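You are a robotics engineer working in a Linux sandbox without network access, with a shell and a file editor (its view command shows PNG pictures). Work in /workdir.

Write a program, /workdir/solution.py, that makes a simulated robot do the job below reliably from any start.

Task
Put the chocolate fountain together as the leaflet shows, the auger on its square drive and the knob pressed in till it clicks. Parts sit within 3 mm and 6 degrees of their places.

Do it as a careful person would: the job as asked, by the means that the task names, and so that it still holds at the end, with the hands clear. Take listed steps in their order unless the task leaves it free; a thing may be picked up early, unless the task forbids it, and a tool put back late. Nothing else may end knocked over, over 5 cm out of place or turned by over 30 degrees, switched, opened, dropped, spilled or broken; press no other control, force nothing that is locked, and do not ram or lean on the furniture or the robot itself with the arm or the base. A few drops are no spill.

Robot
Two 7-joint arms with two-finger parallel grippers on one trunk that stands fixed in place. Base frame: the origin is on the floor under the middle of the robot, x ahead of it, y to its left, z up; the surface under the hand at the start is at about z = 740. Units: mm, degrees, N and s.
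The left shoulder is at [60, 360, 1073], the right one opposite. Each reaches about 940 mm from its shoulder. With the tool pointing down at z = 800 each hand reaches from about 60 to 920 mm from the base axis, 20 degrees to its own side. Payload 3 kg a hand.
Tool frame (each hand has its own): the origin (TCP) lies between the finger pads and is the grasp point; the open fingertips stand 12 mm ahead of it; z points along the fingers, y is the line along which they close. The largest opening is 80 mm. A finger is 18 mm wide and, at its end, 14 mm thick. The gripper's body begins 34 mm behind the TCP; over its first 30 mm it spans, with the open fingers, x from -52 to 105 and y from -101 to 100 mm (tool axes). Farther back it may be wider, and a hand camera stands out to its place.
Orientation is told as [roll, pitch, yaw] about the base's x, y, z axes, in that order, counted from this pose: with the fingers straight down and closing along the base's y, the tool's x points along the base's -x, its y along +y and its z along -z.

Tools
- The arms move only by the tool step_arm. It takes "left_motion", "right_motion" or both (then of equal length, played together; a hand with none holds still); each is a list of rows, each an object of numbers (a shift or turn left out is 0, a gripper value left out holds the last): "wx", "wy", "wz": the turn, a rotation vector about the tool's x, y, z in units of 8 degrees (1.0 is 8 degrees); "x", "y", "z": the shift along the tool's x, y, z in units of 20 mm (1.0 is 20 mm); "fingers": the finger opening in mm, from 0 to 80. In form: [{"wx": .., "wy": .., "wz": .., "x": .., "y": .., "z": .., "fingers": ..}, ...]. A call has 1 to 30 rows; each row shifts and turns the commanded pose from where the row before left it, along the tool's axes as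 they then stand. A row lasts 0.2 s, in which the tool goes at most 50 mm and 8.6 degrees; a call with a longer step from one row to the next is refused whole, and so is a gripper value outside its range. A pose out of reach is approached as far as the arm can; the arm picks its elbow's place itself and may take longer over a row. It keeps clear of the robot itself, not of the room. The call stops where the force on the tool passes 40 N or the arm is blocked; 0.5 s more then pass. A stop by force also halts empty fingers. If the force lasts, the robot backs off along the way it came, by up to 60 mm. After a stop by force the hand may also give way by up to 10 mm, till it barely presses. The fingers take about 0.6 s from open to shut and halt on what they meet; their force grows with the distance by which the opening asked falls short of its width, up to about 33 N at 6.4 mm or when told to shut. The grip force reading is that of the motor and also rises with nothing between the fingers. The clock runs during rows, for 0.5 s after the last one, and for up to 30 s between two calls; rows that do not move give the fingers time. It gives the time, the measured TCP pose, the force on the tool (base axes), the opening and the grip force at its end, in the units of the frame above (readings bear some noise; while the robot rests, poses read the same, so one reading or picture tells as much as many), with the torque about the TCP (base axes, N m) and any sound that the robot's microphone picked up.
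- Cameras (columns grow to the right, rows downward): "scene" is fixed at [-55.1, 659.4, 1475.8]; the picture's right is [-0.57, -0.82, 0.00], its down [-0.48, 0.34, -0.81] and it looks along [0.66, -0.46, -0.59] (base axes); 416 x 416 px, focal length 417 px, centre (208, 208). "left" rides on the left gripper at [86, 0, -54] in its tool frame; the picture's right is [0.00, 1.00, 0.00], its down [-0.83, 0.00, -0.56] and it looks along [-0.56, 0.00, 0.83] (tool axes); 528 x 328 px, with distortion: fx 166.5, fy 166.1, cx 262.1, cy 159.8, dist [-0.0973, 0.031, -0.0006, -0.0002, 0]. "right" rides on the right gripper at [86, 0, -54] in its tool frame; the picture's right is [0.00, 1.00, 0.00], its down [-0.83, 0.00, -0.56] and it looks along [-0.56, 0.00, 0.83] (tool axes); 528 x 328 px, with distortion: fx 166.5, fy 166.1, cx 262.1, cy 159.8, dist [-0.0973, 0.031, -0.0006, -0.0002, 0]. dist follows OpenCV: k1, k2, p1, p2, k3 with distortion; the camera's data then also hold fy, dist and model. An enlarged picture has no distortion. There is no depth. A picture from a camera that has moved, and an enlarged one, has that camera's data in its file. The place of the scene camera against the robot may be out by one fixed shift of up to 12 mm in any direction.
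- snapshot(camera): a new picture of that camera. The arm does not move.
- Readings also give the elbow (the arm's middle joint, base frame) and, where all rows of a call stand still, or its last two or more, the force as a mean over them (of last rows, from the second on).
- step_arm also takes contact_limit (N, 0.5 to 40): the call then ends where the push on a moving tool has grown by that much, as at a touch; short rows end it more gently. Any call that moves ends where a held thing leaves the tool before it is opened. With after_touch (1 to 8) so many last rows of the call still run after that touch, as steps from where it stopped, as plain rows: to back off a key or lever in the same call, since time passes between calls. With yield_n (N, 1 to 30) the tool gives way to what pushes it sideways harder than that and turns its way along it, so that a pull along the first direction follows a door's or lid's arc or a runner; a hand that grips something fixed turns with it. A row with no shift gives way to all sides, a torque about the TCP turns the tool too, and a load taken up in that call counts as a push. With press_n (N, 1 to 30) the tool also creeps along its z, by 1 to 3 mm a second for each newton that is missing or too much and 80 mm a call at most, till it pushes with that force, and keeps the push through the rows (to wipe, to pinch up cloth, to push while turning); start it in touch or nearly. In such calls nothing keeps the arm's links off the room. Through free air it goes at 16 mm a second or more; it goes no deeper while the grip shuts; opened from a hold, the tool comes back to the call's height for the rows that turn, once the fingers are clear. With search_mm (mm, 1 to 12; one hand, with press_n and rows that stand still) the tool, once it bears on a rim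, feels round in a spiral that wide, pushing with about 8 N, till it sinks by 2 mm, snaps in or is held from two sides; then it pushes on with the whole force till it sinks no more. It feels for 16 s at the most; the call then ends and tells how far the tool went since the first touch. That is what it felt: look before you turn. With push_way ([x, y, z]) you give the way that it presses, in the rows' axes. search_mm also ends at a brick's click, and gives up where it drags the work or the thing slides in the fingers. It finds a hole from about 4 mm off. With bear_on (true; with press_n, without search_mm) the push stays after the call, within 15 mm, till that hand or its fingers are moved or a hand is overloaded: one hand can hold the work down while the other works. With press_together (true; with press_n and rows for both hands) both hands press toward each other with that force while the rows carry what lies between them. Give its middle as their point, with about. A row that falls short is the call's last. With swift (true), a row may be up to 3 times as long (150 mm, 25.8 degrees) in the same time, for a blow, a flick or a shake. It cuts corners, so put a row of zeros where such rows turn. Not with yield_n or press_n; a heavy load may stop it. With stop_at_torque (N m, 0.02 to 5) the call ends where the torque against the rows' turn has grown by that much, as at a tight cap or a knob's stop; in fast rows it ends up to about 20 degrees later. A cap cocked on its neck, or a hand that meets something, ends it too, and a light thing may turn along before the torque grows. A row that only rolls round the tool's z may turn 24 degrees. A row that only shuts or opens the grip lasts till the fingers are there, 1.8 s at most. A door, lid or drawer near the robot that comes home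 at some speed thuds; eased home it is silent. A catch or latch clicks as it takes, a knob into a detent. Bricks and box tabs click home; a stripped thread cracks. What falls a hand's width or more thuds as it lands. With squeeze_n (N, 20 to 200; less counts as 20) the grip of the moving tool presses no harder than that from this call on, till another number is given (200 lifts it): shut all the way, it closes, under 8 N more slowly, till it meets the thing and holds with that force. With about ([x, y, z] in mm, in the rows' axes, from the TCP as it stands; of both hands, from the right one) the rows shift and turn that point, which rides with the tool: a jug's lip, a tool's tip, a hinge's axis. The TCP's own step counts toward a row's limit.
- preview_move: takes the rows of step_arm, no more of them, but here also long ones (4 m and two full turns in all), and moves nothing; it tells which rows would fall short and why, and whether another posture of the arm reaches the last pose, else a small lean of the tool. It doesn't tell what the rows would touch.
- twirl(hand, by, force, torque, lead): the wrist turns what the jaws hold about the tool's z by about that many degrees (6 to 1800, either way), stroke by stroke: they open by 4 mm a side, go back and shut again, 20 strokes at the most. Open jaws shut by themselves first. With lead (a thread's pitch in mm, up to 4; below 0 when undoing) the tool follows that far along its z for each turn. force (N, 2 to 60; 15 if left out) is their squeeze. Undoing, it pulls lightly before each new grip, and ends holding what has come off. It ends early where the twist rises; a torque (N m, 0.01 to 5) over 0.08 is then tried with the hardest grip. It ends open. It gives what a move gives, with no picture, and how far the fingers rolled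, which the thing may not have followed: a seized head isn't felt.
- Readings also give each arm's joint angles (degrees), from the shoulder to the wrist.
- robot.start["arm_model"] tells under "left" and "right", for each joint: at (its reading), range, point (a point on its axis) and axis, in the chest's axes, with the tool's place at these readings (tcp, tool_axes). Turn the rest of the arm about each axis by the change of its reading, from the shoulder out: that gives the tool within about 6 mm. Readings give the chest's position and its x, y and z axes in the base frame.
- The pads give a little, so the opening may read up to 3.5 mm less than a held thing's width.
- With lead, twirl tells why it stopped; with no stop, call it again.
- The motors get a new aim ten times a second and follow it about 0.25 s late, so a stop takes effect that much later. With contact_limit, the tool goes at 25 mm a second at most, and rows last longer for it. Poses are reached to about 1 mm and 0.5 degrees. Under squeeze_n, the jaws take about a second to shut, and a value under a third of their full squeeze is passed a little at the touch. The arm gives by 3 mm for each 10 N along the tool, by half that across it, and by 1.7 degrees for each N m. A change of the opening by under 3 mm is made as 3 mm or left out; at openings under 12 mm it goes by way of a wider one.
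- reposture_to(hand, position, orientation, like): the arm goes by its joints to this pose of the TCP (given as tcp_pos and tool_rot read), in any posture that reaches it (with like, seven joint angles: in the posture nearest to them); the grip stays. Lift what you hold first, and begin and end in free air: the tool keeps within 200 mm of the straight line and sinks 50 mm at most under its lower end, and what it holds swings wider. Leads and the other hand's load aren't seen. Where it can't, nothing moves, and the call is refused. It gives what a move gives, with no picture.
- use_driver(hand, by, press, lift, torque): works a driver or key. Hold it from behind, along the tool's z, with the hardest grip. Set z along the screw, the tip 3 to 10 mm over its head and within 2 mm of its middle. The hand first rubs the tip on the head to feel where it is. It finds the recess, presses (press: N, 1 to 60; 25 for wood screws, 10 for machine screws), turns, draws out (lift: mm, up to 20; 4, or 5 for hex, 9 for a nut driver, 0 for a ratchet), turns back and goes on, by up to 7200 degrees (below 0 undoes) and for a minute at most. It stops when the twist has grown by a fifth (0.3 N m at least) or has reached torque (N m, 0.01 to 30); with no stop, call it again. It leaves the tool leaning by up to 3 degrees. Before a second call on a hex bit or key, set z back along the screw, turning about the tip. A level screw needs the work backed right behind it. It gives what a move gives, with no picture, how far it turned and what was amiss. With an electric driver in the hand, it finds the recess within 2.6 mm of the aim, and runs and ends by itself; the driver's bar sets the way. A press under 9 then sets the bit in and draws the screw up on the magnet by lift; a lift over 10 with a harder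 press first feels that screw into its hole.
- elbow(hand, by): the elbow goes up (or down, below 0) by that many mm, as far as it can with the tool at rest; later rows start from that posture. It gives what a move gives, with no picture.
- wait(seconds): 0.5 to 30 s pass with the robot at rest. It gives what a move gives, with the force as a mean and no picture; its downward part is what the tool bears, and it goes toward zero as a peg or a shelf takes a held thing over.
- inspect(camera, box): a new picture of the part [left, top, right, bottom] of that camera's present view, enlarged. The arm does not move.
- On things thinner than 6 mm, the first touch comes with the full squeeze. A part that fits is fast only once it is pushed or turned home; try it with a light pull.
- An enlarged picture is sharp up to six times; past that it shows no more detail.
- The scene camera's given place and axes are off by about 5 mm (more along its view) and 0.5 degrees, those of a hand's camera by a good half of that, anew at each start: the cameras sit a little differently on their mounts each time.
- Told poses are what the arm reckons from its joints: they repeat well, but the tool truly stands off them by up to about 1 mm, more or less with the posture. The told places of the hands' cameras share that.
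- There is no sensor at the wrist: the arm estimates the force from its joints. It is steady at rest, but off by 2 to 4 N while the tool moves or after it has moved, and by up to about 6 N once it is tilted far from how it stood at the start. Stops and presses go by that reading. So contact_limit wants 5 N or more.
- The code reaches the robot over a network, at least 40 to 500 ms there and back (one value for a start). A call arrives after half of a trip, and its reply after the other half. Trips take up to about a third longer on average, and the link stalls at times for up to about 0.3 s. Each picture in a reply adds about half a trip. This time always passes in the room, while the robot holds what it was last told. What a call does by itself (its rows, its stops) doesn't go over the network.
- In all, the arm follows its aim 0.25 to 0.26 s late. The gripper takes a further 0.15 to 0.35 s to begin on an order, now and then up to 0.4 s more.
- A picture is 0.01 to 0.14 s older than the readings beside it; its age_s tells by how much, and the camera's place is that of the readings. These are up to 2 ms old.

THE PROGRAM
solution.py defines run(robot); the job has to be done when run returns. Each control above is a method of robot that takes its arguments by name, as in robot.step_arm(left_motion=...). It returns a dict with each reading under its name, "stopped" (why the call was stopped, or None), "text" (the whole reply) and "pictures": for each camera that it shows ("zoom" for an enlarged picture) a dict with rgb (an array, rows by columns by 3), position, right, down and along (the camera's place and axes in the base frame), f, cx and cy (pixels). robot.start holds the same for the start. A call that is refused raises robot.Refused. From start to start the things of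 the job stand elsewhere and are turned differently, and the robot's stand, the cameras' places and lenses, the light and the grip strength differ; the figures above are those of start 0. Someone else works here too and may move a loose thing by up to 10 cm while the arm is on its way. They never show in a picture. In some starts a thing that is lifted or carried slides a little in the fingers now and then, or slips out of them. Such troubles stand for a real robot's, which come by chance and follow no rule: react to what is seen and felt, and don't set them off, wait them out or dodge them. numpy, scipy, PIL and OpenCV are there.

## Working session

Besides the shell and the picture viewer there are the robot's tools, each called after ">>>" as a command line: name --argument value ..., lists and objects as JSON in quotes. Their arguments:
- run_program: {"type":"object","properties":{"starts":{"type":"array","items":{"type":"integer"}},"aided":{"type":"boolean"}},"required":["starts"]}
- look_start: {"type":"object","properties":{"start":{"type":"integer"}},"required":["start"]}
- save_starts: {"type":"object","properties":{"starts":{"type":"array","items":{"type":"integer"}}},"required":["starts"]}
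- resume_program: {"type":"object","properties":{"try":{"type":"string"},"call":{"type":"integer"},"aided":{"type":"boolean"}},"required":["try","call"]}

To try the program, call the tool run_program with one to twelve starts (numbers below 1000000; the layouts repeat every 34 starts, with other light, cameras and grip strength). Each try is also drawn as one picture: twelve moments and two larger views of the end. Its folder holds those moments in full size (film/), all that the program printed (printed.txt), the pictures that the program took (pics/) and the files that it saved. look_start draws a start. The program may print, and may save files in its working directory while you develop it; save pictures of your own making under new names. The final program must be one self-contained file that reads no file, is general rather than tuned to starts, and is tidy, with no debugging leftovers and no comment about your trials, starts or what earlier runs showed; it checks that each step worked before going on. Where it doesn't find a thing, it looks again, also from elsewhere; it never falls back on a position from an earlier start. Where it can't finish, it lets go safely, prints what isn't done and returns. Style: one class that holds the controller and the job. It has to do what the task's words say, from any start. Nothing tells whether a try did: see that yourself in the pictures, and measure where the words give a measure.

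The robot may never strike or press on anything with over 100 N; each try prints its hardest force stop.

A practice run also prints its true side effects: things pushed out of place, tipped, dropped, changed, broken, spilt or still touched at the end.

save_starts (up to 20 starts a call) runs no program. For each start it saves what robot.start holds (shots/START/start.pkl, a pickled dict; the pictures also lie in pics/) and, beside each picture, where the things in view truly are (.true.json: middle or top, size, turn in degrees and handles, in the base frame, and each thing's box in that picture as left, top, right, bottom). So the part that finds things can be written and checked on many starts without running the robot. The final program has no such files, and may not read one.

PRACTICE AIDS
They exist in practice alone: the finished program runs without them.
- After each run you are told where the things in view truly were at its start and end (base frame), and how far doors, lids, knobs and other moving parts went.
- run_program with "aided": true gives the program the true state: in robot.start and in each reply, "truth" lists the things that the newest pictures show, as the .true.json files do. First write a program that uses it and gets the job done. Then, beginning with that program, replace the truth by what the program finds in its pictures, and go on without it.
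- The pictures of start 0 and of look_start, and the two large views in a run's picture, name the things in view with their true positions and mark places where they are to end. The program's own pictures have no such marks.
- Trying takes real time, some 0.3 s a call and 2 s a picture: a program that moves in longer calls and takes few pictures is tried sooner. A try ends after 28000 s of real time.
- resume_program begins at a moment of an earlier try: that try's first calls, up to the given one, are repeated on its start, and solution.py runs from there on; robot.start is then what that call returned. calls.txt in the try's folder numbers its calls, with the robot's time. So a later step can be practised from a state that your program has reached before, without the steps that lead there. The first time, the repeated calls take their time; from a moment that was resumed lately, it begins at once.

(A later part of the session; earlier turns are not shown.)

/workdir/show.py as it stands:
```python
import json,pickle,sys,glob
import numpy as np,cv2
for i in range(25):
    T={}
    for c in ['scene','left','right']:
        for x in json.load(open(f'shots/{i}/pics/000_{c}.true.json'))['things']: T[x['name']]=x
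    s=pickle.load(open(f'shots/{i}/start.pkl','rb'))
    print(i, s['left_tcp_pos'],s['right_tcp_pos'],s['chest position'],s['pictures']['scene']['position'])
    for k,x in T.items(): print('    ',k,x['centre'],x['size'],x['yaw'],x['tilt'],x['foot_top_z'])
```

View /workdir/pics/scenes0.png

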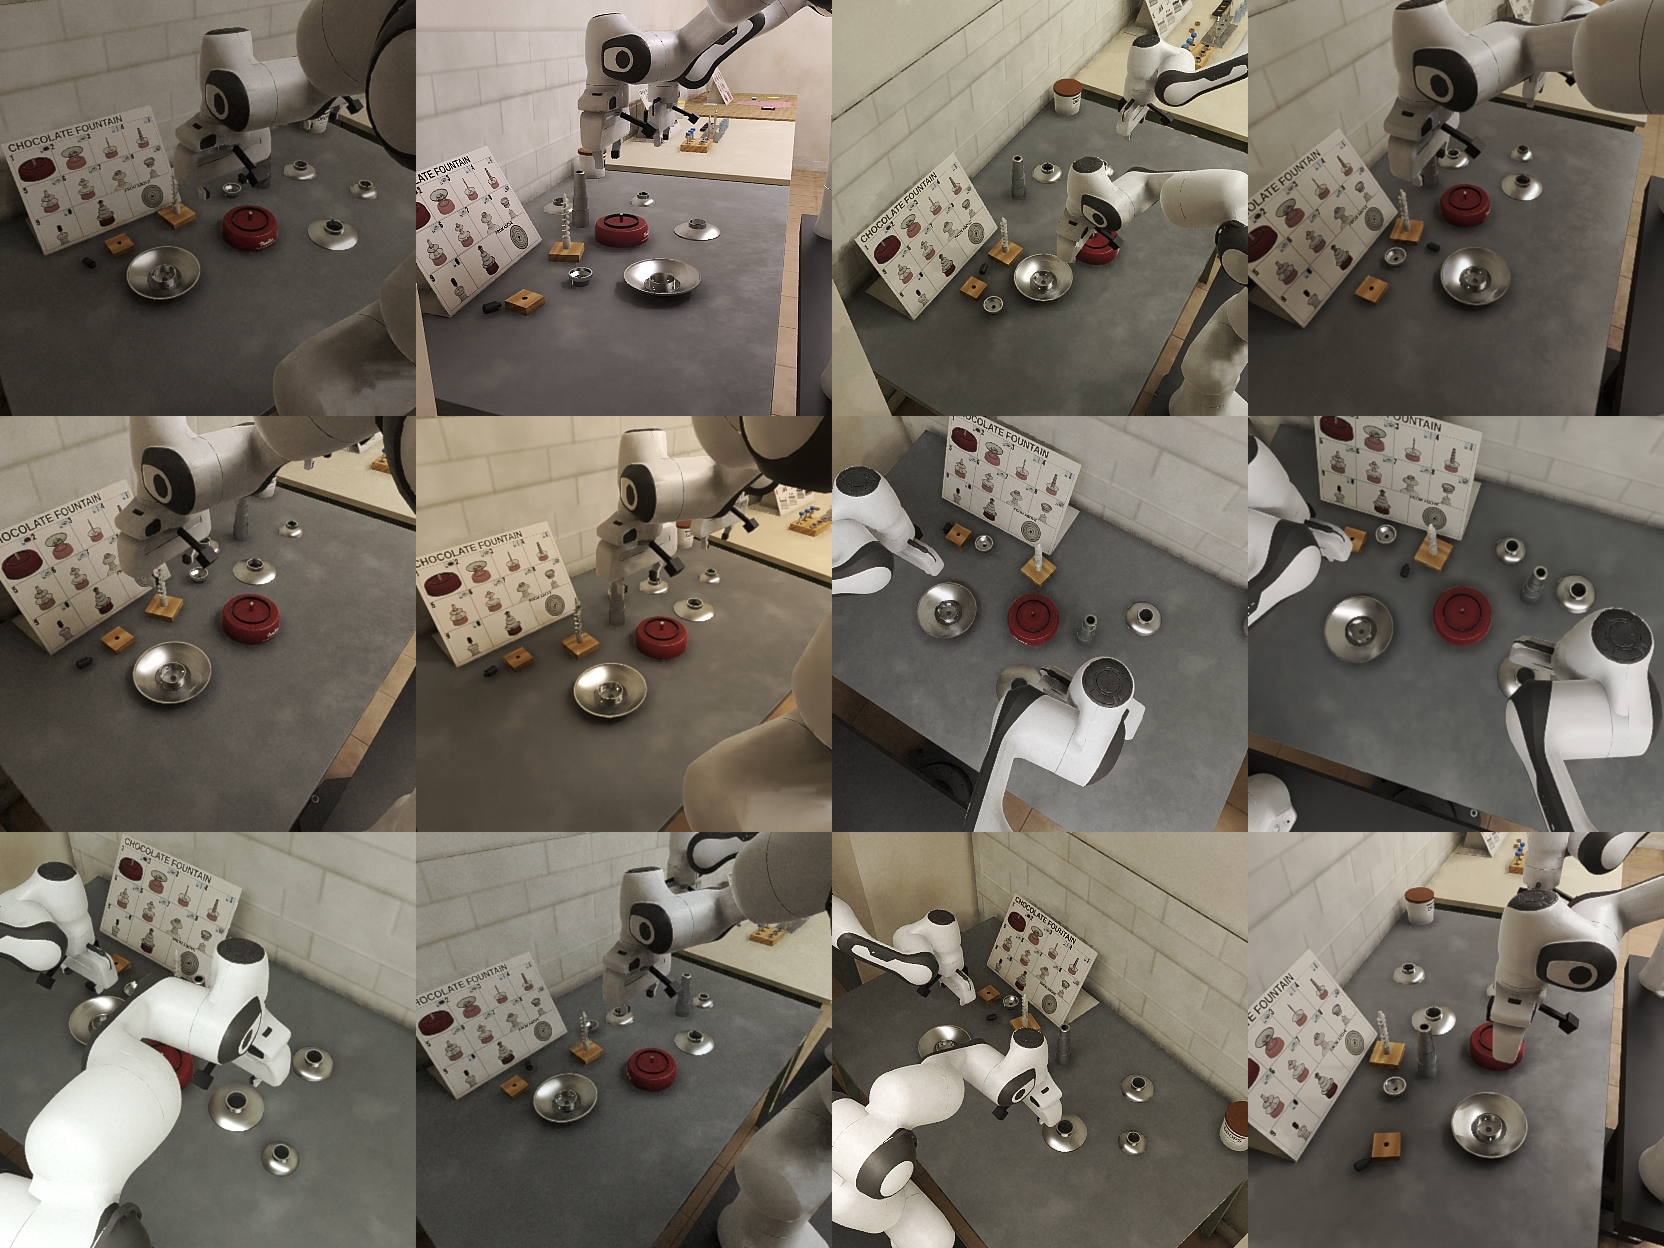

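View /workdir/pics/scenes1.png

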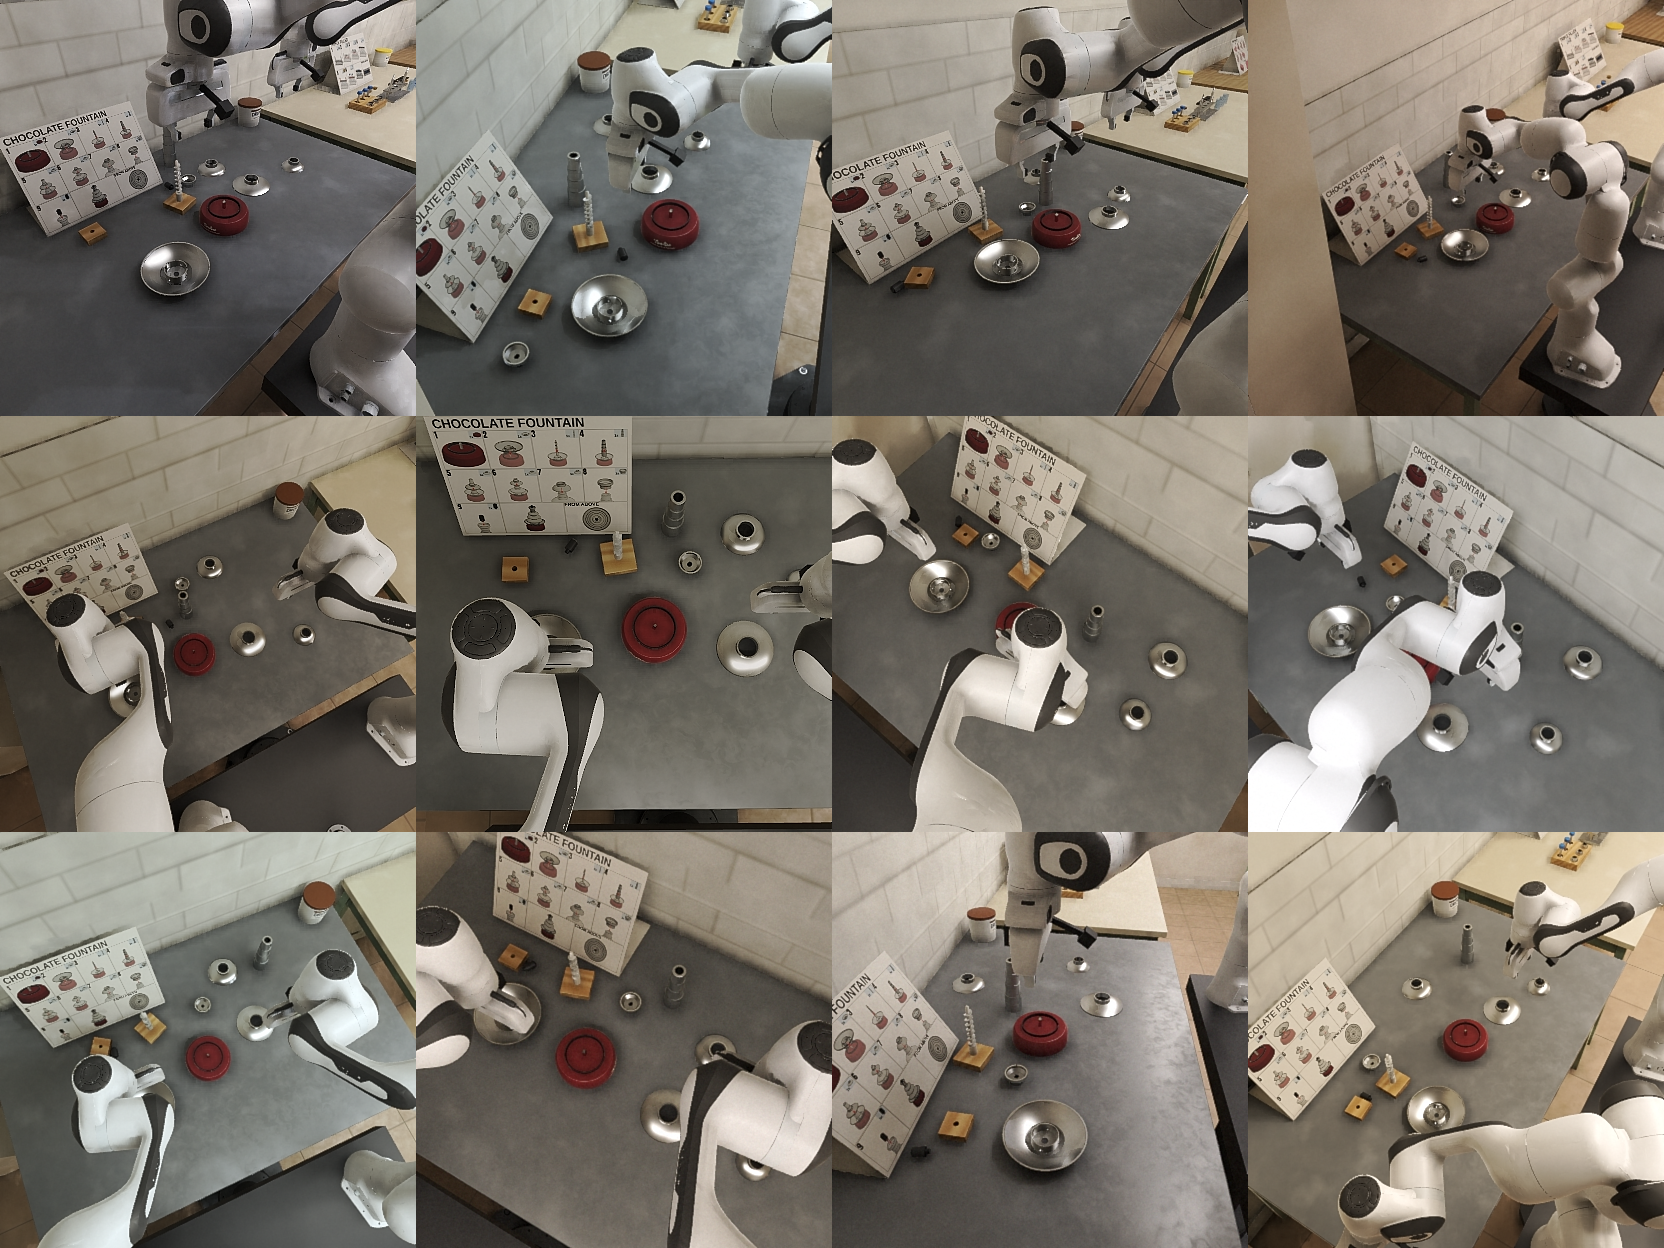

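```bash
cd /workdir; python3 show.py > layouts.txt; grep -E "knob  |crown knob" layouts.txt | head -30; cat > lib0.py <<'E'
import numpy as np, cv2, time, pickle
from scipy.spatial.transform import Rotation as Rot
R0=np.diag([-1.,1.,-1.])
def rot(roll=0,pitch=0,yaw=0):
    return Rot.from_euler('xyz',[roll,pitch,yaw],degrees=True).as_matrix()@R0
class C:
    def __init__(s,robot):
        s.r=robot; s.last=robot.start
    def pose(s,h):
        return np.array(s.last[h+'_tcp_pos'],float), rot(*s.last[h+'_tool_rot'])
    def rows(s,h,p,R,step=45,ang=8,fingers=None):
        p0,Ra=s.pose(h)
        rv=Rot.from_matrix(Ra.T@R).as_rotvec(degrees=True)
        d=np.array(p,float)-p0
        n=int(max(1,np.ceil(np.linalg.norm(d)/step),np.ceil(np.linalg.norm(rv)/ang)))
        out=[];Rc=Ra
        for i in range(n):
            t=Rc.T@d/n/20; w=rv/n/8
            row=dict(x=t[0],y=t[1],z=t[2],wx=w[0],wy=w[1],wz=w[2])
            row={k:float(v) for k,v in row.items()}
            if fingers is not None: row['fingers']=fingers
            out.append(row); Rc=Rc@Rot.from_rotvec(rv/n,degrees=True).as_matrix()
        return out
    def move(s,h,p,R,step=45,fingers=None,**kw):
        rows=s.rows(h,p,R,step,fingers=fingers)
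        for i in range(0,len(rows),30):
            s.last=s.r.step_arm(**{h+'_motion':rows[i:i+30]},**kw)
            if s.last['stopped']: break
        q,Rq=s.pose(h)
        print(h,'->',np.round(p,1),'err',np.round(q-p,1),np.round(Rot.from_matrix(Rq@R.T).as_rotvec(degrees=True),1),s.last['stopped'],'F',s.last[h+'_ft_force'],'w',s.last[h+'_grip_width'],list(s.last['pictures']),'t',s.last['clock'])
        return s.last
    def proj(s,pic,P):
        d=np.atleast_2d(P)-pic['position']
        x=d@pic['right'];y=d@pic['down'];z=d@pic['along']
        x=x/z;y=y/z
        if 'dist' in pic:
            k1,k2,p1,p2,k3=pic['dist'];r2=x*x+y*y;k=1+k1*r2+k2*r2*r2+k3*r2**3
            x,y=x*k+2*p1*x*y+p2*(r2+2*x*x),y*k+p1*(r2+2*y*y)+2*p2*x*y
        return np.stack([pic['cx']+pic['f']*x,pic['cy']+pic.get('fy',pic['f'])*y],1)
    def zoom(s,h,P,half,pic=None):
        pic=pic or s.last['pictures'][h]
        u,v=s.proj(pic,np.array(P,float))[0]
        z=(np.array(P)-pic['position'])@pic['along']
        r=half*pic['f']/z
        return s.r.inspect(camera=h,box=[int(u-r),int(v-r),int(u+r),int(v+r)])
E
cat > solution.py <<'E'
exec(open('/workdir/lib0.py').read()) if False else None
E
cat > mk.sh <<'E'
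#!/bin/bash
cat lib0.py $1 > solution.py
E
chmod +x mk.sh
cat > e1.py <<'E'
def run(robot):
    c=C(robot)
    print(robot.start.keys())
    print(robot.start.get('truth'))
    r=c.move('left',[680,320,1040],rot(0,-25,0))
    print(r['text']); print(r.keys())
    if 'left' not in r['pictures']:
        r=robot.snapshot(camera='left'); print(r['text'])
    pic=r['pictures']['left']
    z=c.zoom('left',[954,320,873],230,pic); print(z['text']); print({k:(v if k!='rgb' else v.shape) for k,v in z['pictures']['zoom'].items()})
    for y in (215,425):
        for (x,zz) in ((985,930),(915,820)):
            c.zoom('left',[x,y,zz],115,pic)
E
./mk.sh e1.py
```

```text
     crown knob [748.0, 486.0, 751.0] [22.0, 22.0, 39.0] -163.0 90 [740.0, 762.0]
     crown knob [782.0, 340.0, 751.0] [22.0, 22.0, 39.0] -126.0 90 [740.0, 762.0]
     crown knob [785.0, 268.0, 751.0] [22.0, 22.0, 39.0] -74.0 90 [740.0, 762.0]
     crown knob [690.0, 106.0, 751.0] [22.0, 22.0, 39.0] 0.0 90 [740.0, 762.0]
     crown knob [770.0, 393.0, 751.0] [22.0, 22.0, 39.0] -102.0 90 [740.0, 762.0]
     crown knob [773.0, 423.0, 751.0] [22.0, 22.0, 39.0] 105.0 90 [740.0, 762.0]
     crown knob [818.0, 342.0, 751.0] [22.0, 22.0, 39.0] -170.0 90 [740.0, 762.0]
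     crown knob [724.0, 227.0, 751.0] [22.0, 22.0, 39.0] 2.0 90 [740.0, 762.0]
     crown knob [661.0, 344.0, 751.0] [22.0, 22.0, 39.0] -96.0 90 [740.0, 762.0]
     crown knob [811.0, 363.0, 751.0] [22.0, 22.0, 39.0] 159.0 90 [740.0, 762.0]
     crown knob [704.0, 202.0, 751.0] [22.0, 22.0, 39.0] 163.0 90 [740.0, 762.0]
     crown knob [713.0, 544.0, 751.0] [22.0, 22.0, 39.0] -39.0 90 [738.0, 764.0]
     crown knob [802.0, 230.0, 751.0] [22.0, 22.0, 39.0] -179.0 90 [740.0, 762.0]
     crown knob [671.0, 82.0, 751.0] [22.0, 22.0, 39.0] -53.0 90 [740.0, 762.0]
     crown knob [785.0, 439.0, 751.0] [22.0, 22.0, 39.0] 3.0 90 [740.0, 762.0]
     crown knob [689.0, 294.0, 751.0] [22.0, 22.0, 39.0] 64.0 90 [740.0, 762.0]
     crown knob [712.0, 173.0, 751.0] [22.0, 22.0, 39.0] -171.0 90 [740.0, 762.0]
     crown knob [824.0, 310.0, 751.0] [22.0, 22.0, 39.0] 146.0 90 [740.0, 762.0]
     crown knob [793.0, 401.0, 751.0] [22.0, 22.0, 39.0] 38.0 90 [740.0, 762.0]
     crown knob [651.0, 364.0, 751.0] [22.0, 22.0, 39.0] -111.0 90 [740.0, 762.0]
     crown knob [754.0, 239.0, 751.0] [22.0, 22.0, 39.0] -10.0 90 [740.0, 762.0]
     crown knob [764.0, 341.0, 751.0] [22.0, 22.0, 39.0] 151.0 90 [740.0, 762.0]
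     crown knob [817.0, 367.0, 751.0] [22.0, 22.0, 39.0] -168.0 90 [740.0, 762.0]
     crown knob [763.0, 253.0, 751.0] [22.0, 22.0, 39.0] -179.0 90 [740.0, 762.0]
     crown knob [562.0, 144.0, 751.0] [22.0, 22.0, 39.0] 84.0 90 [740.0, 762.0]
```

>>> run_program --starts '[0]' --aided true

```text
start 0: the program ran to its end; ended at 3 s after 7 calls; force stops 0; side effects: none; picture: runs/005_start0/film.png
truly, at the start (base frame, mm): fountain base middle [611.0, 76.0, 778.0], turned -92.0 degrees; fountain basin middle [594.0, 356.0, 757.0], turned 166.0 degrees; auger middle [789.0, 203.0, 837.0], turned -83.0 degrees; fountain column middle [779.0, -116.0, 824.0], turned -67.0 degrees; large fountain tier middle [477.0, -110.0, 756.0], turned 92.0 degrees; middle fountain tier middle [765.0, -271.0, 756.0], turned -149.0 degrees; small fountain tier middle [562.0, -349.0, 756.0], turned 20.0 degrees; fountain crown middle [791.0, -1.0, 753.0], turned 52.0 degrees; crown knob middle [748.0, 486.0, 751.0], turned -163.0 degrees; auger stand middle [789.0, 203.0, 761.0], turned -83.0 degrees; knob stand middle [765.0, 395.0, 750.0], turned -90.0 degrees
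truly, at the end (base frame, mm): fountain base middle [611.0, 76.0, 778.0], turned -92.0 degrees; fountain basin middle [594.0, 356.0, 757.0], turned 166.0 degrees; auger middle [789.0, 203.0, 837.0], turned -83.0 degrees; fountain column middle [779.0, -116.0, 824.0], turned -67.0 degrees; large fountain tier middle [477.0, -110.0, 756.0], turned 92.0 degrees; middle fountain tier middle [765.0, -271.0, 756.0], turned -149.0 degrees; small fountain tier middle [562.0, -349.0, 756.0], turned 20.0 degrees; fountain crown middle [791.0, -1.0, 753.0], turned 52.0 degrees; crown knob middle [748.0, 486.0, 751.0], turned -163.0 degrees; knob stand middle [765.0, 395.0, 750.0], turned -90.0 degrees; auger stand middle [789.0, 203.0, 761.0], turned -83.0 degrees; leaflet middle [947.0, 359.0, 873.0], turned -90.0 degrees
 0, 'foot_top_z': [740.0, 772.0]}, {'name': 'middle fountain tier', 'centre': [765.0, -271.0, 756.0], 'size': [112.0, 112.0, 32.0], 'yaw': -149.0, 'tilt': 0, 'foot_top_z': [740.0, 772.0]}, {'name': 'small fountain tier', 'centre': [562.0, -349.0, 756.0], 'size': [88.0, 88.0, 32.0], 'yaw': 20.0, 'tilt': 0, 'foot_top_z': [740.0, 772.0]}, {'name': 'fountain crown', 'centre': [791.0, -1.0, 753.0], 'size': [56.0, 56.0, 27.0], 'yaw': 52.0, 'tilt': 0, 'foot_top_z': [740.0, 767.0]}, {'name': 'crown knob', 'centre': [748.0, 486.0, 751.0], 'size': [22.0, 22.0, 39.0], 'yaw': -163.0, 'tilt': 90, 'foot_top_z': [740.0, 762.0]}, {'name': 'auger stand', 'centre': [789.0, 203.0, 761.0], 'size': [80.0, 80.0, 42.0], 'yaw': -83.0, 'tilt': 0, 'foot_top_z': [740.0, 782.0]}, {'name': 'knob stand', 'centre': [765.0, 395.0, 750.0], 'size': [60.0, 60.0, 20.0], 'yaw': -90.0, 'tilt': 0, 'foot_top_z': [740.0, 760.0]}]
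left -> [ 680  320 1040] err [-0.3 -0.2  0.8] [-0.2  0.4 -0.1] None F [-0.4, -0.2, -0.4] w 79.9 [] t 1.6
clock: 1.6
left_tcp_pos: [679.7, 319.8, 1040.8]
left_tool_rot: [-0.2, -24.6, 0.0]
left_ft_force: [-0.4, -0.2, -0.4]
left_ft_torque: [-0.07, -0.05, -0.1]
left_grip_width: 79.9
left_grip_force: 0.0
left_joint angles: [0.1, 5.2, 3.6, 125.6, -3.9, 24.8, 6.7]
left_elbow: [169.9, 354.9, 1380.0]
right_tcp_pos: [607.8, -146.9, 1025.1]
right_tool_rot: [0.0, -0.1, 0.0]
right_ft_force: [0.6, 0.1, 0.0]
right_ft_torque: [0.11, 0.09, -0.04]
right_grip_width: 79.9
right_grip_force: 0.1
right_joint angles: [17.1, 9.4, 4.4, 113.6, -0.9, 57.0, 21.9]
right_elbow: [185.0, -315.2, 1371.0]
left joints allow a turn about the tool's z of: [220.0, -110.0]
chest position: [-0.3, -0.1, 1072.9]
chest axes: [[1.0, 0.0, 0.0002], [0.0, 1.0, 0.0001], [-0.0002, -0.0001, 1.0]]
dict_keys(['stopped', 'text', 'clock', 'left_tcp_pos', 'left_tool_rot', 'left_ft_force', 'left_ft_torque', 'left_grip_width', 'left_grip_force', 'left_joint angles', 'left_elbow', 'right_tcp_pos', 'right_tool_rot', 'right_ft_force', 'right_ft_torque', 'right_grip_width', 'right_grip_force', 'right_joint angles', 'right_elbow', "left joints allow a turn about the tool's z of", 'chest position', 'chest axes', 'truth', 'pictures'])
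taken
1.67 times; it has an f, cx and cy of its own
{'position': array([ 579.2,  320. , 1052.5]), 'right': array([ 0.0018,  1.    , -0.004 ]), 'down': array([0.5149, 0.0025, 0.8572]), 'along': array([ 0.8572, -0.0037, -0.5149]), 'f': 278.8, 'cx': 264.0, 'cy': 134.8, 'age_s': 0.029, 'rgb': (328, 528, 3)}
```

```bash
cd /workdir; ls -R runs/005_start0; cat runs/005_start0/calls.txt; head -c 1500 runs/005_start0/printed.txt
```

```text
runs/005_start0:
calls.txt
film
film.png
pics
printed.txt
solution.py

runs/005_start0/film:
00_0s.png
01_0s.png
02_0s.png
03_0s.png
04_0s.png
05_0s.png
06_3s.png
07_3s.png
08_3s.png
09_3s.png
10_3s.png
11_3s.png

runs/005_start0/pics:
000_left.json
000_left.png
000_right.json
000_right.png
000_scene.json
000_scene.png
002_left.json
002_left.png
003_zoom.json
003_zoom.png
004_zoom.json
004_zoom.png
005_zoom.json
005_zoom.png
006_zoom.json
006_zoom.png
007_zoom.json
007_zoom.png
1 1.6 s step_arm
2 1.7 s snapshot
3 1.9 s inspect
4 2.1 s inspect
5 2.3 s inspect
6 2.5 s inspect
7 2.6 s inspect
dict_keys(['stopped', 'text', 'clock', 'left_tcp_pos', 'left_tool_rot', 'left_ft_force', 'left_ft_torque', 'left_grip_width', 'left_grip_force', 'left_joint angles', 'left_elbow', 'right_tcp_pos', 'right_tool_rot', 'right_ft_force', 'right_ft_torque', 'right_grip_width', 'right_grip_force', 'right_joint angles', 'right_elbow', 'chest position', 'chest axes', 'truth', 'pictures', 'arm_model'])
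[{'name': 'fountain base', 'centre': [611.0, 76.0, 778.0], 'size': [156.0, 156.0, 77.0], 'yaw': -92.0, 'tilt': 0, 'foot_top_z': [740.0, 817.0]}, {'name': 'fountain basin', 'centre': [594.0, 356.0, 757.0], 'size': [176.0, 176.0, 34.0], 'yaw': 166.0, 'tilt': 0, 'foot_top_z': [740.0, 774.0]}, {'name': 'auger', 'centre': [789.0, 203.0, 837.0], 'size': [20.0, 20.0, 150.0], 'yaw': -83.0, 'tilt': 0, 'foot_top_z': [762.0, 912.0]}, {'name': 'fountain column', 'centre': [779.0, -116.0, 824.0], 'size': [51.0, 51.0, 168.0], 'yaw': -67.0, 'tilt': 0, 'foot_top_z': [740.0, 908.0]}, {'name': 'large fountain tier', 'centre': [477.0, -110.0, 756.0], 'size': [136.0, 136.0, 32.0], 'yaw': 92.0, 'tilt': 0, 'foot_top_z': [740.0, 772.0]}, {'name': 'middle fountain tier', 'centre': [765.0, -271.0, 756.0], 'size': [112.0, 112.0, 32.0], 'yaw': -149.0, 'tilt': 0, 'foot_top_z': [740.0, 772.0]}, {'name': 'small fountain tier', 'centre': [562.0, -349.0, 756.0], 'size': [88.0, 88.0, 32.0], 'yaw': 20.0, 'tilt': 0, 'foot_top_z': [740.0, 772.0]}, {'name': 'fountain crown', 'centre': [791.0, -1.0, 753.0], 'size': [56.0, 56
```

View /workdir/runs/005_start0/film.png

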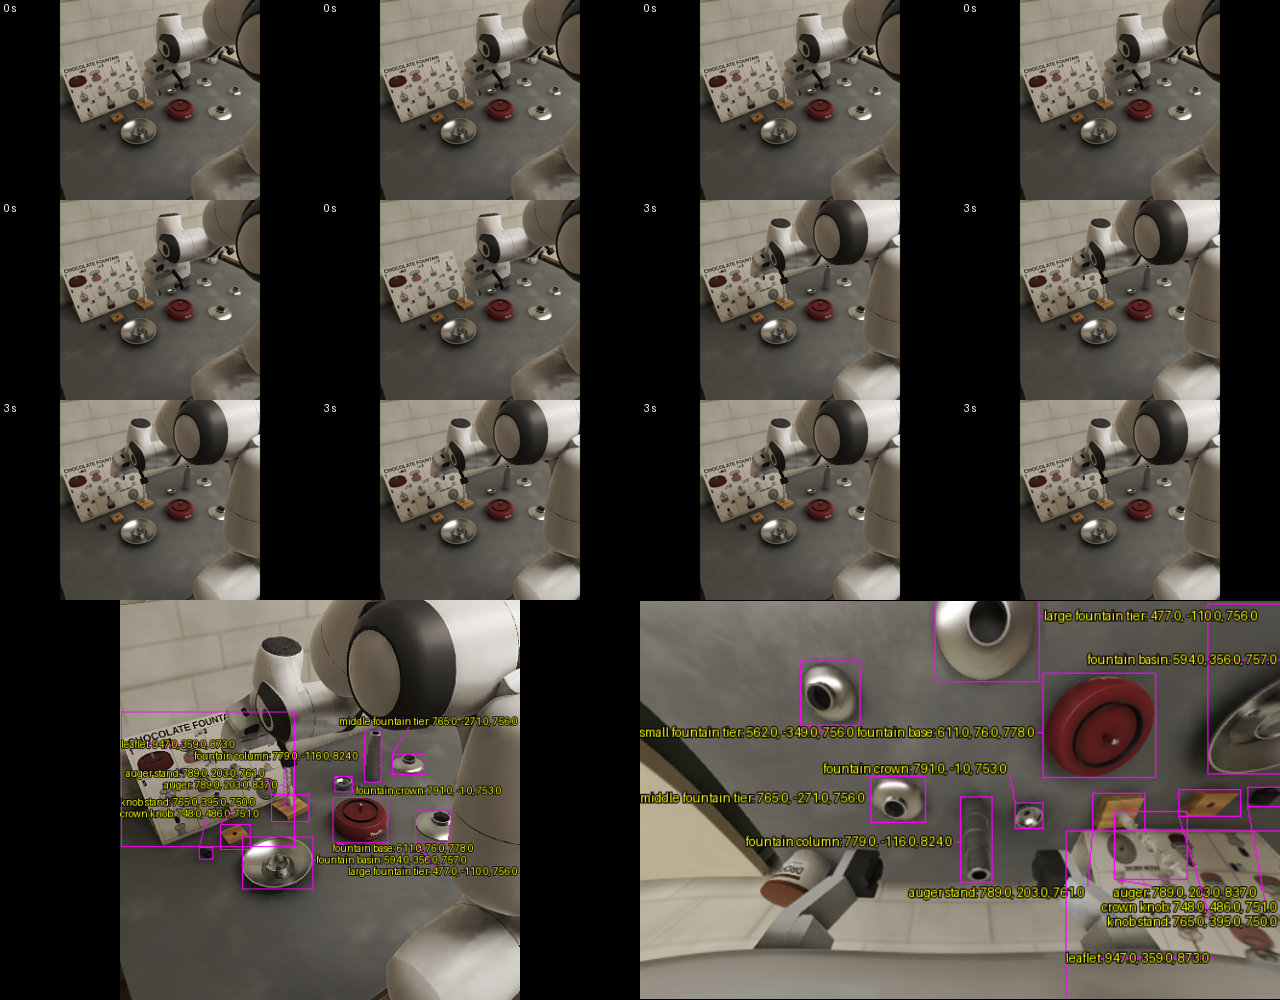

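```bash
cd /workdir; cat > mont.py <<'E'
import sys,cv2,numpy as np,glob,os
# usage: mont.py out cols scale rot files...
out,cols,scale,rot=sys.argv[1],int(sys.argv[2]),float(sys.argv[3]),int(sys.argv[4])
ims=[]
for f in sys.argv[5:]:
    im=cv2.imread(f)
    if rot: im=im[::-1,::-1].copy()
    im=cv2.resize(im,None,fx=scale,fy=scale,interpolation=cv2.INTER_CUBIC if scale>1 else cv2.INTER_AREA)
    cv2.putText(im,os.path.basename(f)[:-4],(3,14),0,0.5,(0,255,255),1)
    ims.append(im)
H=max(i.shape[0] for i in ims);W=max(i.shape[1] for i in ims)
ims=[cv2.copyMakeBorder(i,0,H-i.shape[0],0,W-i.shape[1],0) for i in ims]
while len(ims)%cols: ims.append(np.zeros_like(ims[0]))
cv2.imwrite(out,np.vstack([np.hstack(ims[i:i+cols]) for i in range(0,len(ims),cols)]))
E
python3 mont.py pics/m.png 2 1.5 1 runs/005_start0/pics/00[2-7]*.png
```

```text
(no output)
```

View /workdir/pics/m.png

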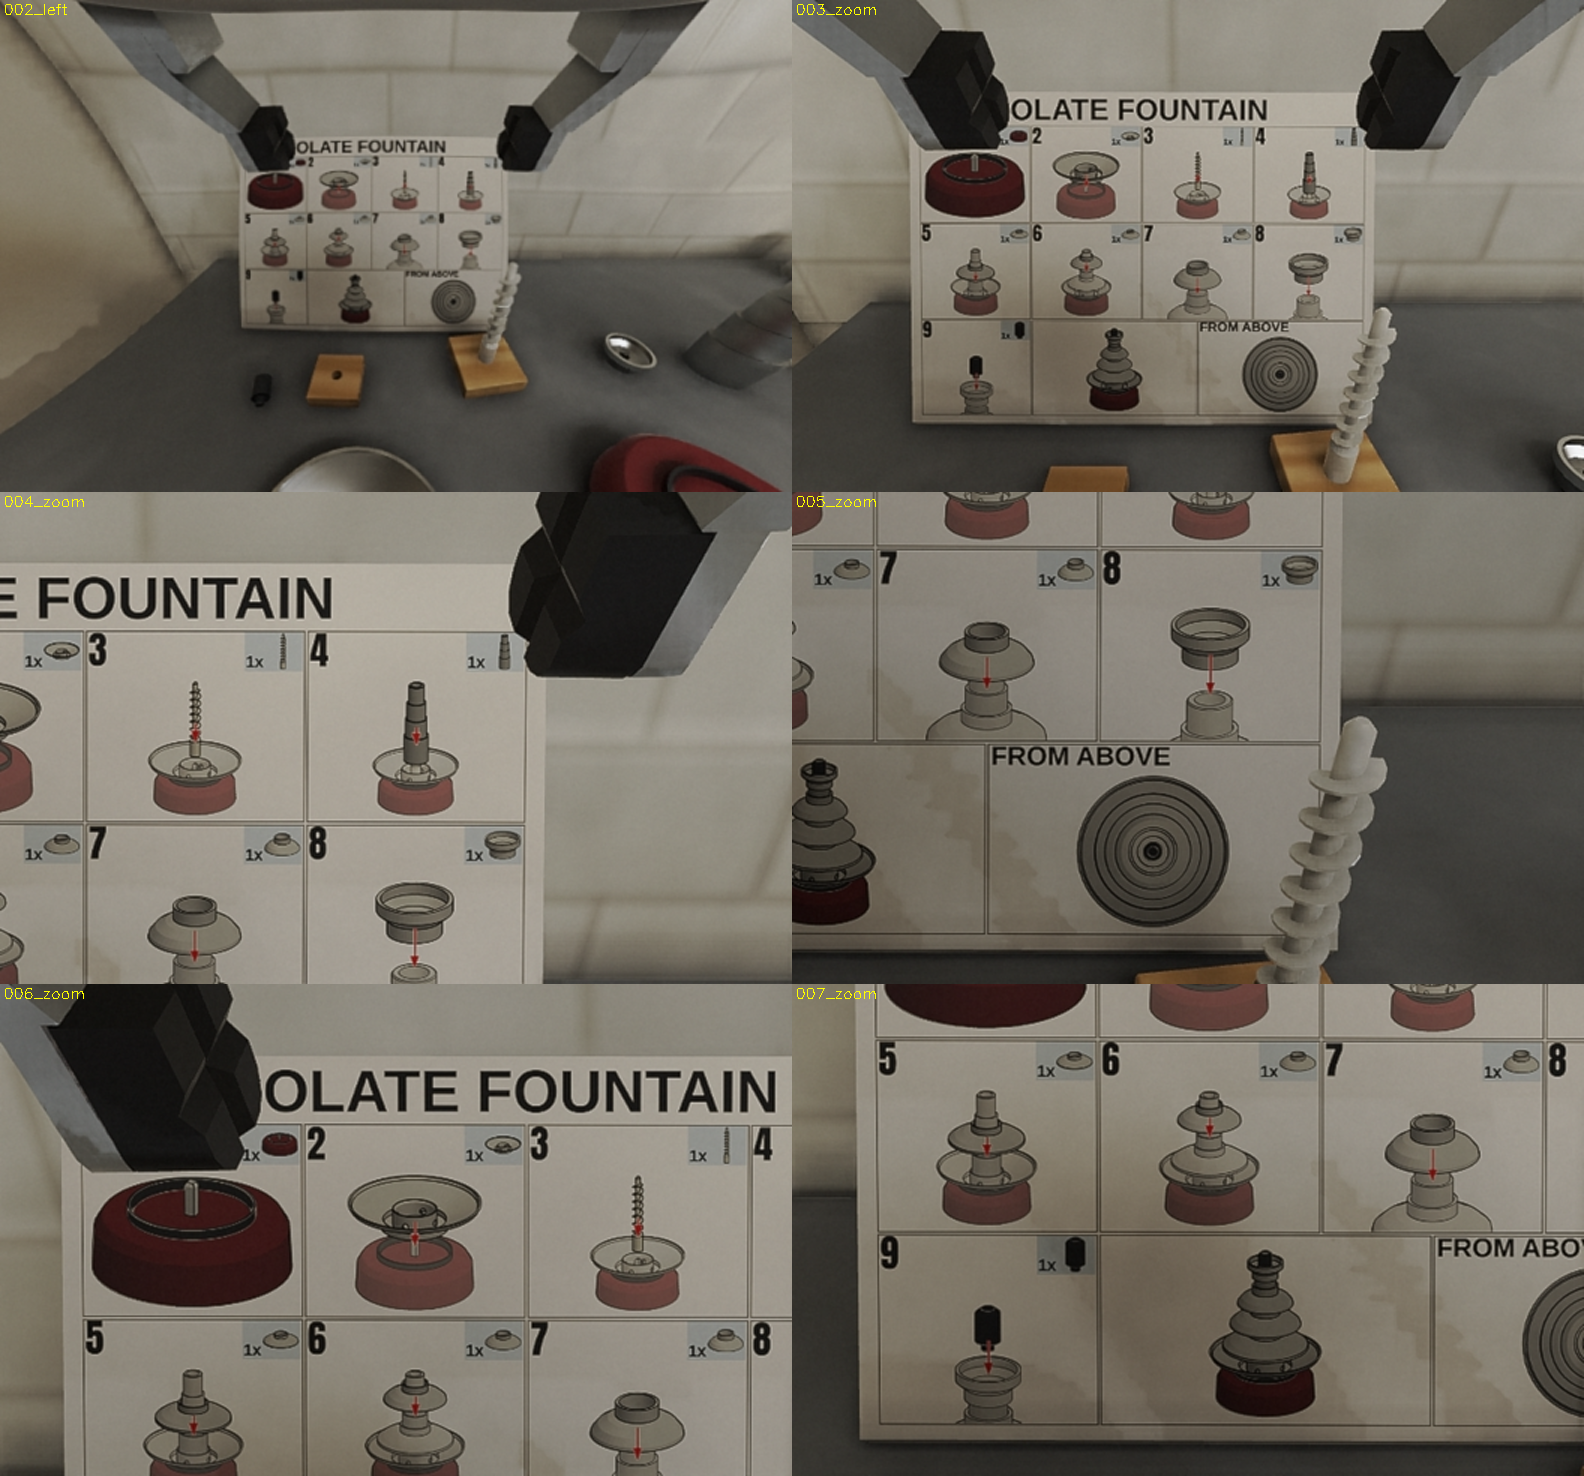

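```bash
cd /workdir; cat >> lib0.py <<'E'
    def cam_to(s,h,campos,R):
        p=np.array(campos,float)-R@np.array([86,0,-54.])
        s.move(h,p,R)
        r=s.r.snapshot(camera=h); return r['pictures'][h]
E
cat > e2.py <<'E'
def run(robot):
    c=C(robot)
    T={t['name']:np.array(t['centre']) for t in robot.start['truth']}
    def top(h,n,z,half,zc=None):
        P=T[n].copy()
        pic=c.cam_to(h,[P[0],P[1],z],rot(0,0,0))
        if zc: P[2]=zc
        for hh in half: c.zoom(h,P,hh,pic)
    def obl(h,n,z,dx,half,pitch=0,zc=None):
        P=T[n].copy()
        pic=c.cam_to(h,[P[0]-dx,P[1],z],rot(0,pitch,0))
        if zc: P[2]=zc
        for hh in half: c.zoom(h,P,hh,pic)
    c.move('right',[560,-330,1040],rot())
    obl('left','fountain basin',1000,220,[80,40])
    top('left','fountain basin',1000,[95,40])
    obl('left','fountain base',1000,200,[80,20],zc=800)
    top('left','fountain base',1000,[85,20],zc=805)
    c.move('left',[600,300,1000],rot())
    obl('left','crown knob',900,100,[30])
    obl('left','knob stand',900,100,[45])
    pic=c.cam_to('left',[560,203,930],rot(0,-30,0))
    c.zoom('left',[789,203,837],90,pic)
    c.zoom('left',[789,203,890],35,pic)
    c.zoom('left',[789,203,800],35,pic)
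    c.move('left',[600,359,1040],rot(0,-20,0))
    pic=c.cam_to('left',[680,359,1050],rot(0,-20,0))
    for (x,zz) in ((1000,950),(947,873),(895,795)):
        for y in (509,409,309,209):
            c.zoom('left',[x,y,zz],55,pic)
    c.move('left',[500,400,1050],rot())
    obl('right','small fountain tier',900,200,[50],-20)
    top('right','small fountain tier',960,[50])
    obl('right','middle fountain tier',900,200,[60],-20)
    top('right','middle fountain tier',1030,[60])
    c.move('right',[500,-200,1000],rot())
    top('right','large fountain tier',960,[70])
    obl('right','large fountain tier',900,160,[70],-10)
    c.move('right',[600,-116,1000],rot())
    pic=c.cam_to('right',[560,-116,930],rot(0,-30,0))
    c.zoom('right',[779,-116,824],100,pic)
    c.zoom('right',[779,-116,880],45,pic)
    c.zoom('right',[779,-116,780],45,pic)
    c.move('right',[650,-116,1000],rot())
    top('right','fountain column',1060,[30],zc=900)
    top('right','fountain crown',1060,[35])
    c.move('right',[700,-1,1000],rot())
    obl('right','fountain crown',960,170,[35])
E
./mk.sh e2.py
```

```text
(no output)
```

>>> run_program --starts '[0]' --aided true

```text
start 0: the program crashed; ended at 6 s after 8 calls; force stops 0; side effects: none; picture: runs/006_start0/film.png
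truly, at the start (base frame, mm): fountain base middle [611.0, 76.0, 778.0], turned -92.0 degrees; fountain basin middle [594.0, 356.0, 757.0], turned 166.0 degrees; auger middle [789.0, 203.0, 837.0], turned -83.0 degrees; fountain column middle [779.0, -116.0, 824.0], turned -67.0 degrees; large fountain tier middle [477.0, -110.0, 756.0], turned 92.0 degrees; middle fountain tier middle [765.0, -271.0, 756.0], turned -149.0 degrees; small fountain tier middle [562.0, -349.0, 756.0], turned 20.0 degrees; fountain crown middle [791.0, -1.0, 753.0], turned 52.0 degrees; crown knob middle [748.0, 486.0, 751.0], turned -163.0 degrees; auger stand middle [789.0, 203.0, 761.0], turned -83.0 degrees; knob stand middle [765.0, 395.0, 750.0], turned -90.0 degrees
truly, at the end (base frame, mm): fountain base middle [611.0, 76.0, 778.0], turned -92.0 degrees; fountain basin middle [594.0, 356.0, 757.0], turned 166.0 degrees; auger middle [789.0, 203.0, 837.0], turned -83.0 degrees; fountain column middle [779.0, -116.0, 824.0], turned -67.0 degrees; large fountain tier middle [477.0, -110.0, 756.0], turned 92.0 degrees; middle fountain tier middle [765.0, -271.0, 756.0], turned -149.0 degrees; small fountain tier middle [562.0, -349.0, 756.0], turned 20.0 degrees; fountain crown middle [791.0, -1.0, 753.0], turned 52.0 degrees; crown knob middle [748.0, 486.0, 751.0], turned -163.0 degrees; knob stand middle [765.0, 395.0, 750.0], turned -90.0 degrees; auger stand middle [789.0, 203.0, 761.0], turned -83.0 degrees; leaflet middle [947.0, 359.0, 873.0], turned -90.0 degrees
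right -> [ 560 -330 1040] err [-0.7 -0.1  0.3] [ 0.2 -0.1  0.1] None F [0.3, 0.5, 0.0] w 79.9 [] t 1.6
left -> [460. 356. 946.] err [-0.2 -0.1  0.3] [-0.1  0.1  0.1] None F [1.1, 0.2, -0.1] w 79.9 [] t 3.0
left -> [680. 356. 946.] err [ 0.4 -0.1  1. ] [ 0.1 -0.  -0.4] None F [-0.6, 1.2, 0.3] w 79.9 [] t 5.2
Traceback (most recent call last):
  File "solution.py", line 65, in run
    top('left','fountain basin',1000,[95,40])
    ~~~^^^^^^^^^^^^^^^^^^^^^^^^^^^^^^^^^^^^^^
  File "solution.py", line 57, in top
    for hh in half: c.zoom(h,P,hh,pic)
                    ~~~~~~^^^^^^^^^^^^
  File "solution.py", line 45, in zoom
    return s.r.inspect(camera=h,box=[int(u-r),int(v-r),int(u+r),int(v+r)])
           ~~~~~~~~~~~^^^^^^^^^^^^^^^^^^^^^^^^^^^^^^^^^^^^^^^^^^^^^^^^^^^^
Refused: -28 is not a number from 0 to 328
```

```bash
cd /workdir; python3 - <<'E'
s=open('lib0.py').read()
s=s.replace("box=[int(u-r),int(v-r),int(u+r),int(v+r)]","box=[max(0,int(u-r)),max(0,int(v-r)),min(528,int(u+r)),min(328,int(v+r))]")
open('lib0.py','w').write(s)
s=open('e2.py').read()
s=s.replace("pic=c.cam_to(h,[P[0],P[1],z],rot(0,0,0))","pic=c.cam_to(h,[P[0],P[1],z+30],rot(0,15,0))")
open('e2.py','w').write(s)
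E
./mk.sh e2.py
```

```text
(no output)
```

>>> run_program --starts '[0]' --aided true

```text
start 0: the program ran to its end; ended at 64 s after 81 calls; force stops 0; side effects: none; picture: runs/007_start0/film.png
truly, at the start (base frame, mm): fountain base middle [611.0, 76.0, 778.0], turned -92.0 degrees; fountain basin middle [594.0, 356.0, 757.0], turned 166.0 degrees; auger middle [789.0, 203.0, 837.0], turned -83.0 degrees; fountain column middle [779.0, -116.0, 824.0], turned -67.0 degrees; large fountain tier middle [477.0, -110.0, 756.0], turned 92.0 degrees; middle fountain tier middle [765.0, -271.0, 756.0], turned -149.0 degrees; small fountain tier middle [562.0, -349.0, 756.0], turned 20.0 degrees; fountain crown middle [791.0, -1.0, 753.0], turned 52.0 degrees; crown knob middle [748.0, 486.0, 751.0], turned -163.0 degrees; auger stand middle [789.0, 203.0, 761.0], turned -83.0 degrees; knob stand middle [765.0, 395.0, 750.0], turned -90.0 degrees
truly, at the end (base frame, mm): fountain base middle [611.0, 76.0, 778.0], turned -92.0 degrees; fountain basin middle [594.0, 356.0, 757.0], turned 166.0 degrees; auger middle [789.0, 203.0, 837.0], turned -83.0 degrees; fountain column middle [779.0, -116.0, 824.0], turned -67.0 degrees; large fountain tier middle [477.0, -110.0, 756.0], turned 92.0 degrees; middle fountain tier middle [765.0, -271.0, 756.0], turned -149.0 degrees; small fountain tier middle [562.0, -349.0, 756.0], turned 20.0 degrees; fountain crown middle [791.0, -1.0, 753.0], turned 52.0 degrees; crown knob middle [748.0, 486.0, 751.0], turned -163.0 degrees; auger stand middle [789.0, 203.0, 761.0], turned -83.0 degrees; knob stand middle [765.0, 395.0, 750.0], turned -90.0 degrees; leaflet middle [947.0, 359.0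, 873.0], turned -90.0 degrees
 5.4
left -> [497.  76. 946.] err [-0.7  1.3 -1.1] [ 0.1 -0.1  0.1] None F [0.3, 1.6, 0.1] w 79.9 [] t 8.3
left -> [680.1  76.  955.6] err [ 0.3 -0.8  0.1] [ 0.1  0.3 -0.4] None F [0.7, 0.2, 0.9] w 79.9 [] t 10.5
left -> [ 600  300 1000] err [-1.6 -0.7 -1.7] [-0.1 -0.3 -0. ] None F [0.8, 0.3, -0.4] w 79.9 [] t 13.0
left -> [734. 486. 846.] err [-0.5 -0.5  0.8] [ 0.  -0.1  0.1] None F [0.0, 0.6, 0.2] w 79.9 [] t 15.7
left -> [751. 395. 846.] err [ 0.   0.7 -0.1] [ 0.2 -0.1  0.2] None F [-0.1, 1.3, -0.2] w 79.9 [] t 17.4
left -> [661.5 203.  926.2] err [0.2 0.7 0.8] [-0.6  0.3  0.1] None F [-0.6, 0.0, -1.0] w 79.9 [] t 20.4
left -> [ 600  359 1040] err [-0.3  0.4  0.9] [-0.  -0.2 -0.1] None F [0.1, -0.6, -0.8] w 79.9 [] t 22.8
left -> [ 779.3  359.  1028.7] err [-0.1 -0.8  0.6] [ 0.2 -0.1 -0. ] None F [0.3, -1.2, -0.6] w 79.9 [] t 24.9
left -> [ 500  400 1050] err [1.2 0.  0.3] [ 0.2  0.1 -0. ] None F [0.0, -0.1, 0.1] w 79.9 [] t 30.5
right -> [ 461.3 -349.   878.7] err [0.3 0.  0.1] [ 0.1  0.1 -0.1] None F [-3.2, 0.3, 0.3] w 79.9 [] t 32.6
right -> [ 631.1 -349.   915.6] err [-0.6 -0.3  0.4] [ 0.1 -0.1  0.1] None F [1.4, -1.3, 0.6] w 79.9 [] t 35.2
right -> [ 664.3 -271.   878.7] err [ 0.7  0.6 -0.4] [-0.4 -0.1 -0.1] None F [-1.3, 1.1, 0.5] w 79.9 [] t 37.2
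right -> [ 834.1 -271.   985.6] err [-21.4  -0.3 -13.9] [ 0.1 -4.3  0.2] None F [-0.1, -1.5, 0.4] w 79.9 [] t 39.8
right -> [ 500 -200 1000] err [ 0.6  0.6 -0.5] [-0.1  0.1  0.1] None F [0.0, 0.0, 1.1] w 79.9 [] t 43.7
right -> [ 546.1 -110.   915.6] err [-0.3 -1.3  1.4] [ 0.4 -0.1  0.1] None F [1.2, 0.6, -0.5] w 79.9 [] t 45.7
right -> [ 411.1 -110.   861.8] err [ 0.8  1.3 -0.3] [-0.2  0.  -0.4] None F [-0.6, -0.1, -0.7] w 79.9 [] t 48.2
right -> [ 600 -116 1000] err [-0.4  1.4 -0.3] [ 0.  -0.1  0.4] None F [0.4, 0.0, -0.6] w 79.9 [] t 51.2
right -> [ 661.5 -116.   926.2] err [ 0.  -0.7  0.2] [-0.2  0.2 -0.2] None F [-1.2, 0.5, 0.6] w 79.9 [] t 52.8
right -> [ 650 -116 1000] err [-1.1 -0.2  0.1] [ 0.2 -0.3  0.2] None F [1.0, 1.3, -0.1] w 79.9 [] t 55.1
right -> [ 848.1 -116.  1015.6] err [-71.6  -1.1  -6.3] [ 0.1 -5.4 -0.2] None F [1.7, -0.9, 0.5] w 79.9 [] t 57.2
right -> [ 8.6010e+02 -1.0000e+00  1.0156e+03] err [ -84.4 -115.4   -5.9] [ 0.2 -5.4 -0.2] None F [0.1, -0.2, 1.6] w 79.9 [] t 58.4
right -> [ 700   -1 1000] err [ 0.9 -0.2 -1.2] [-0.2  0.1  0. ] None F [-1.6, -1.5, -0.2] w 79.9 [] t 61.1
right -> [707.  -1. 906.] err [-0.7  1.   0.1] [ 0.2 -0.1  0. ] None F [-1.3, -0.1, 0.3] w 79.9 [] t 63.1
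```

```bash
cd /workdir; F=(runs/007_start0/pics/*zoom.png); echo ${#F[@]}; python3 mont.py pics/m.png 2 1.5 1 ${F[@]:0:8}; python3 mont.py pics/m2.png 2 1.5 1 ${F[@]:8:5};  python3 mont.py pics/m3.png 4 0.9 1 ${F[@]:13:12}; python3 mont.py pics/m4.png 3 1.1 1 ${F[@]:25:12}
```

```text
37
```

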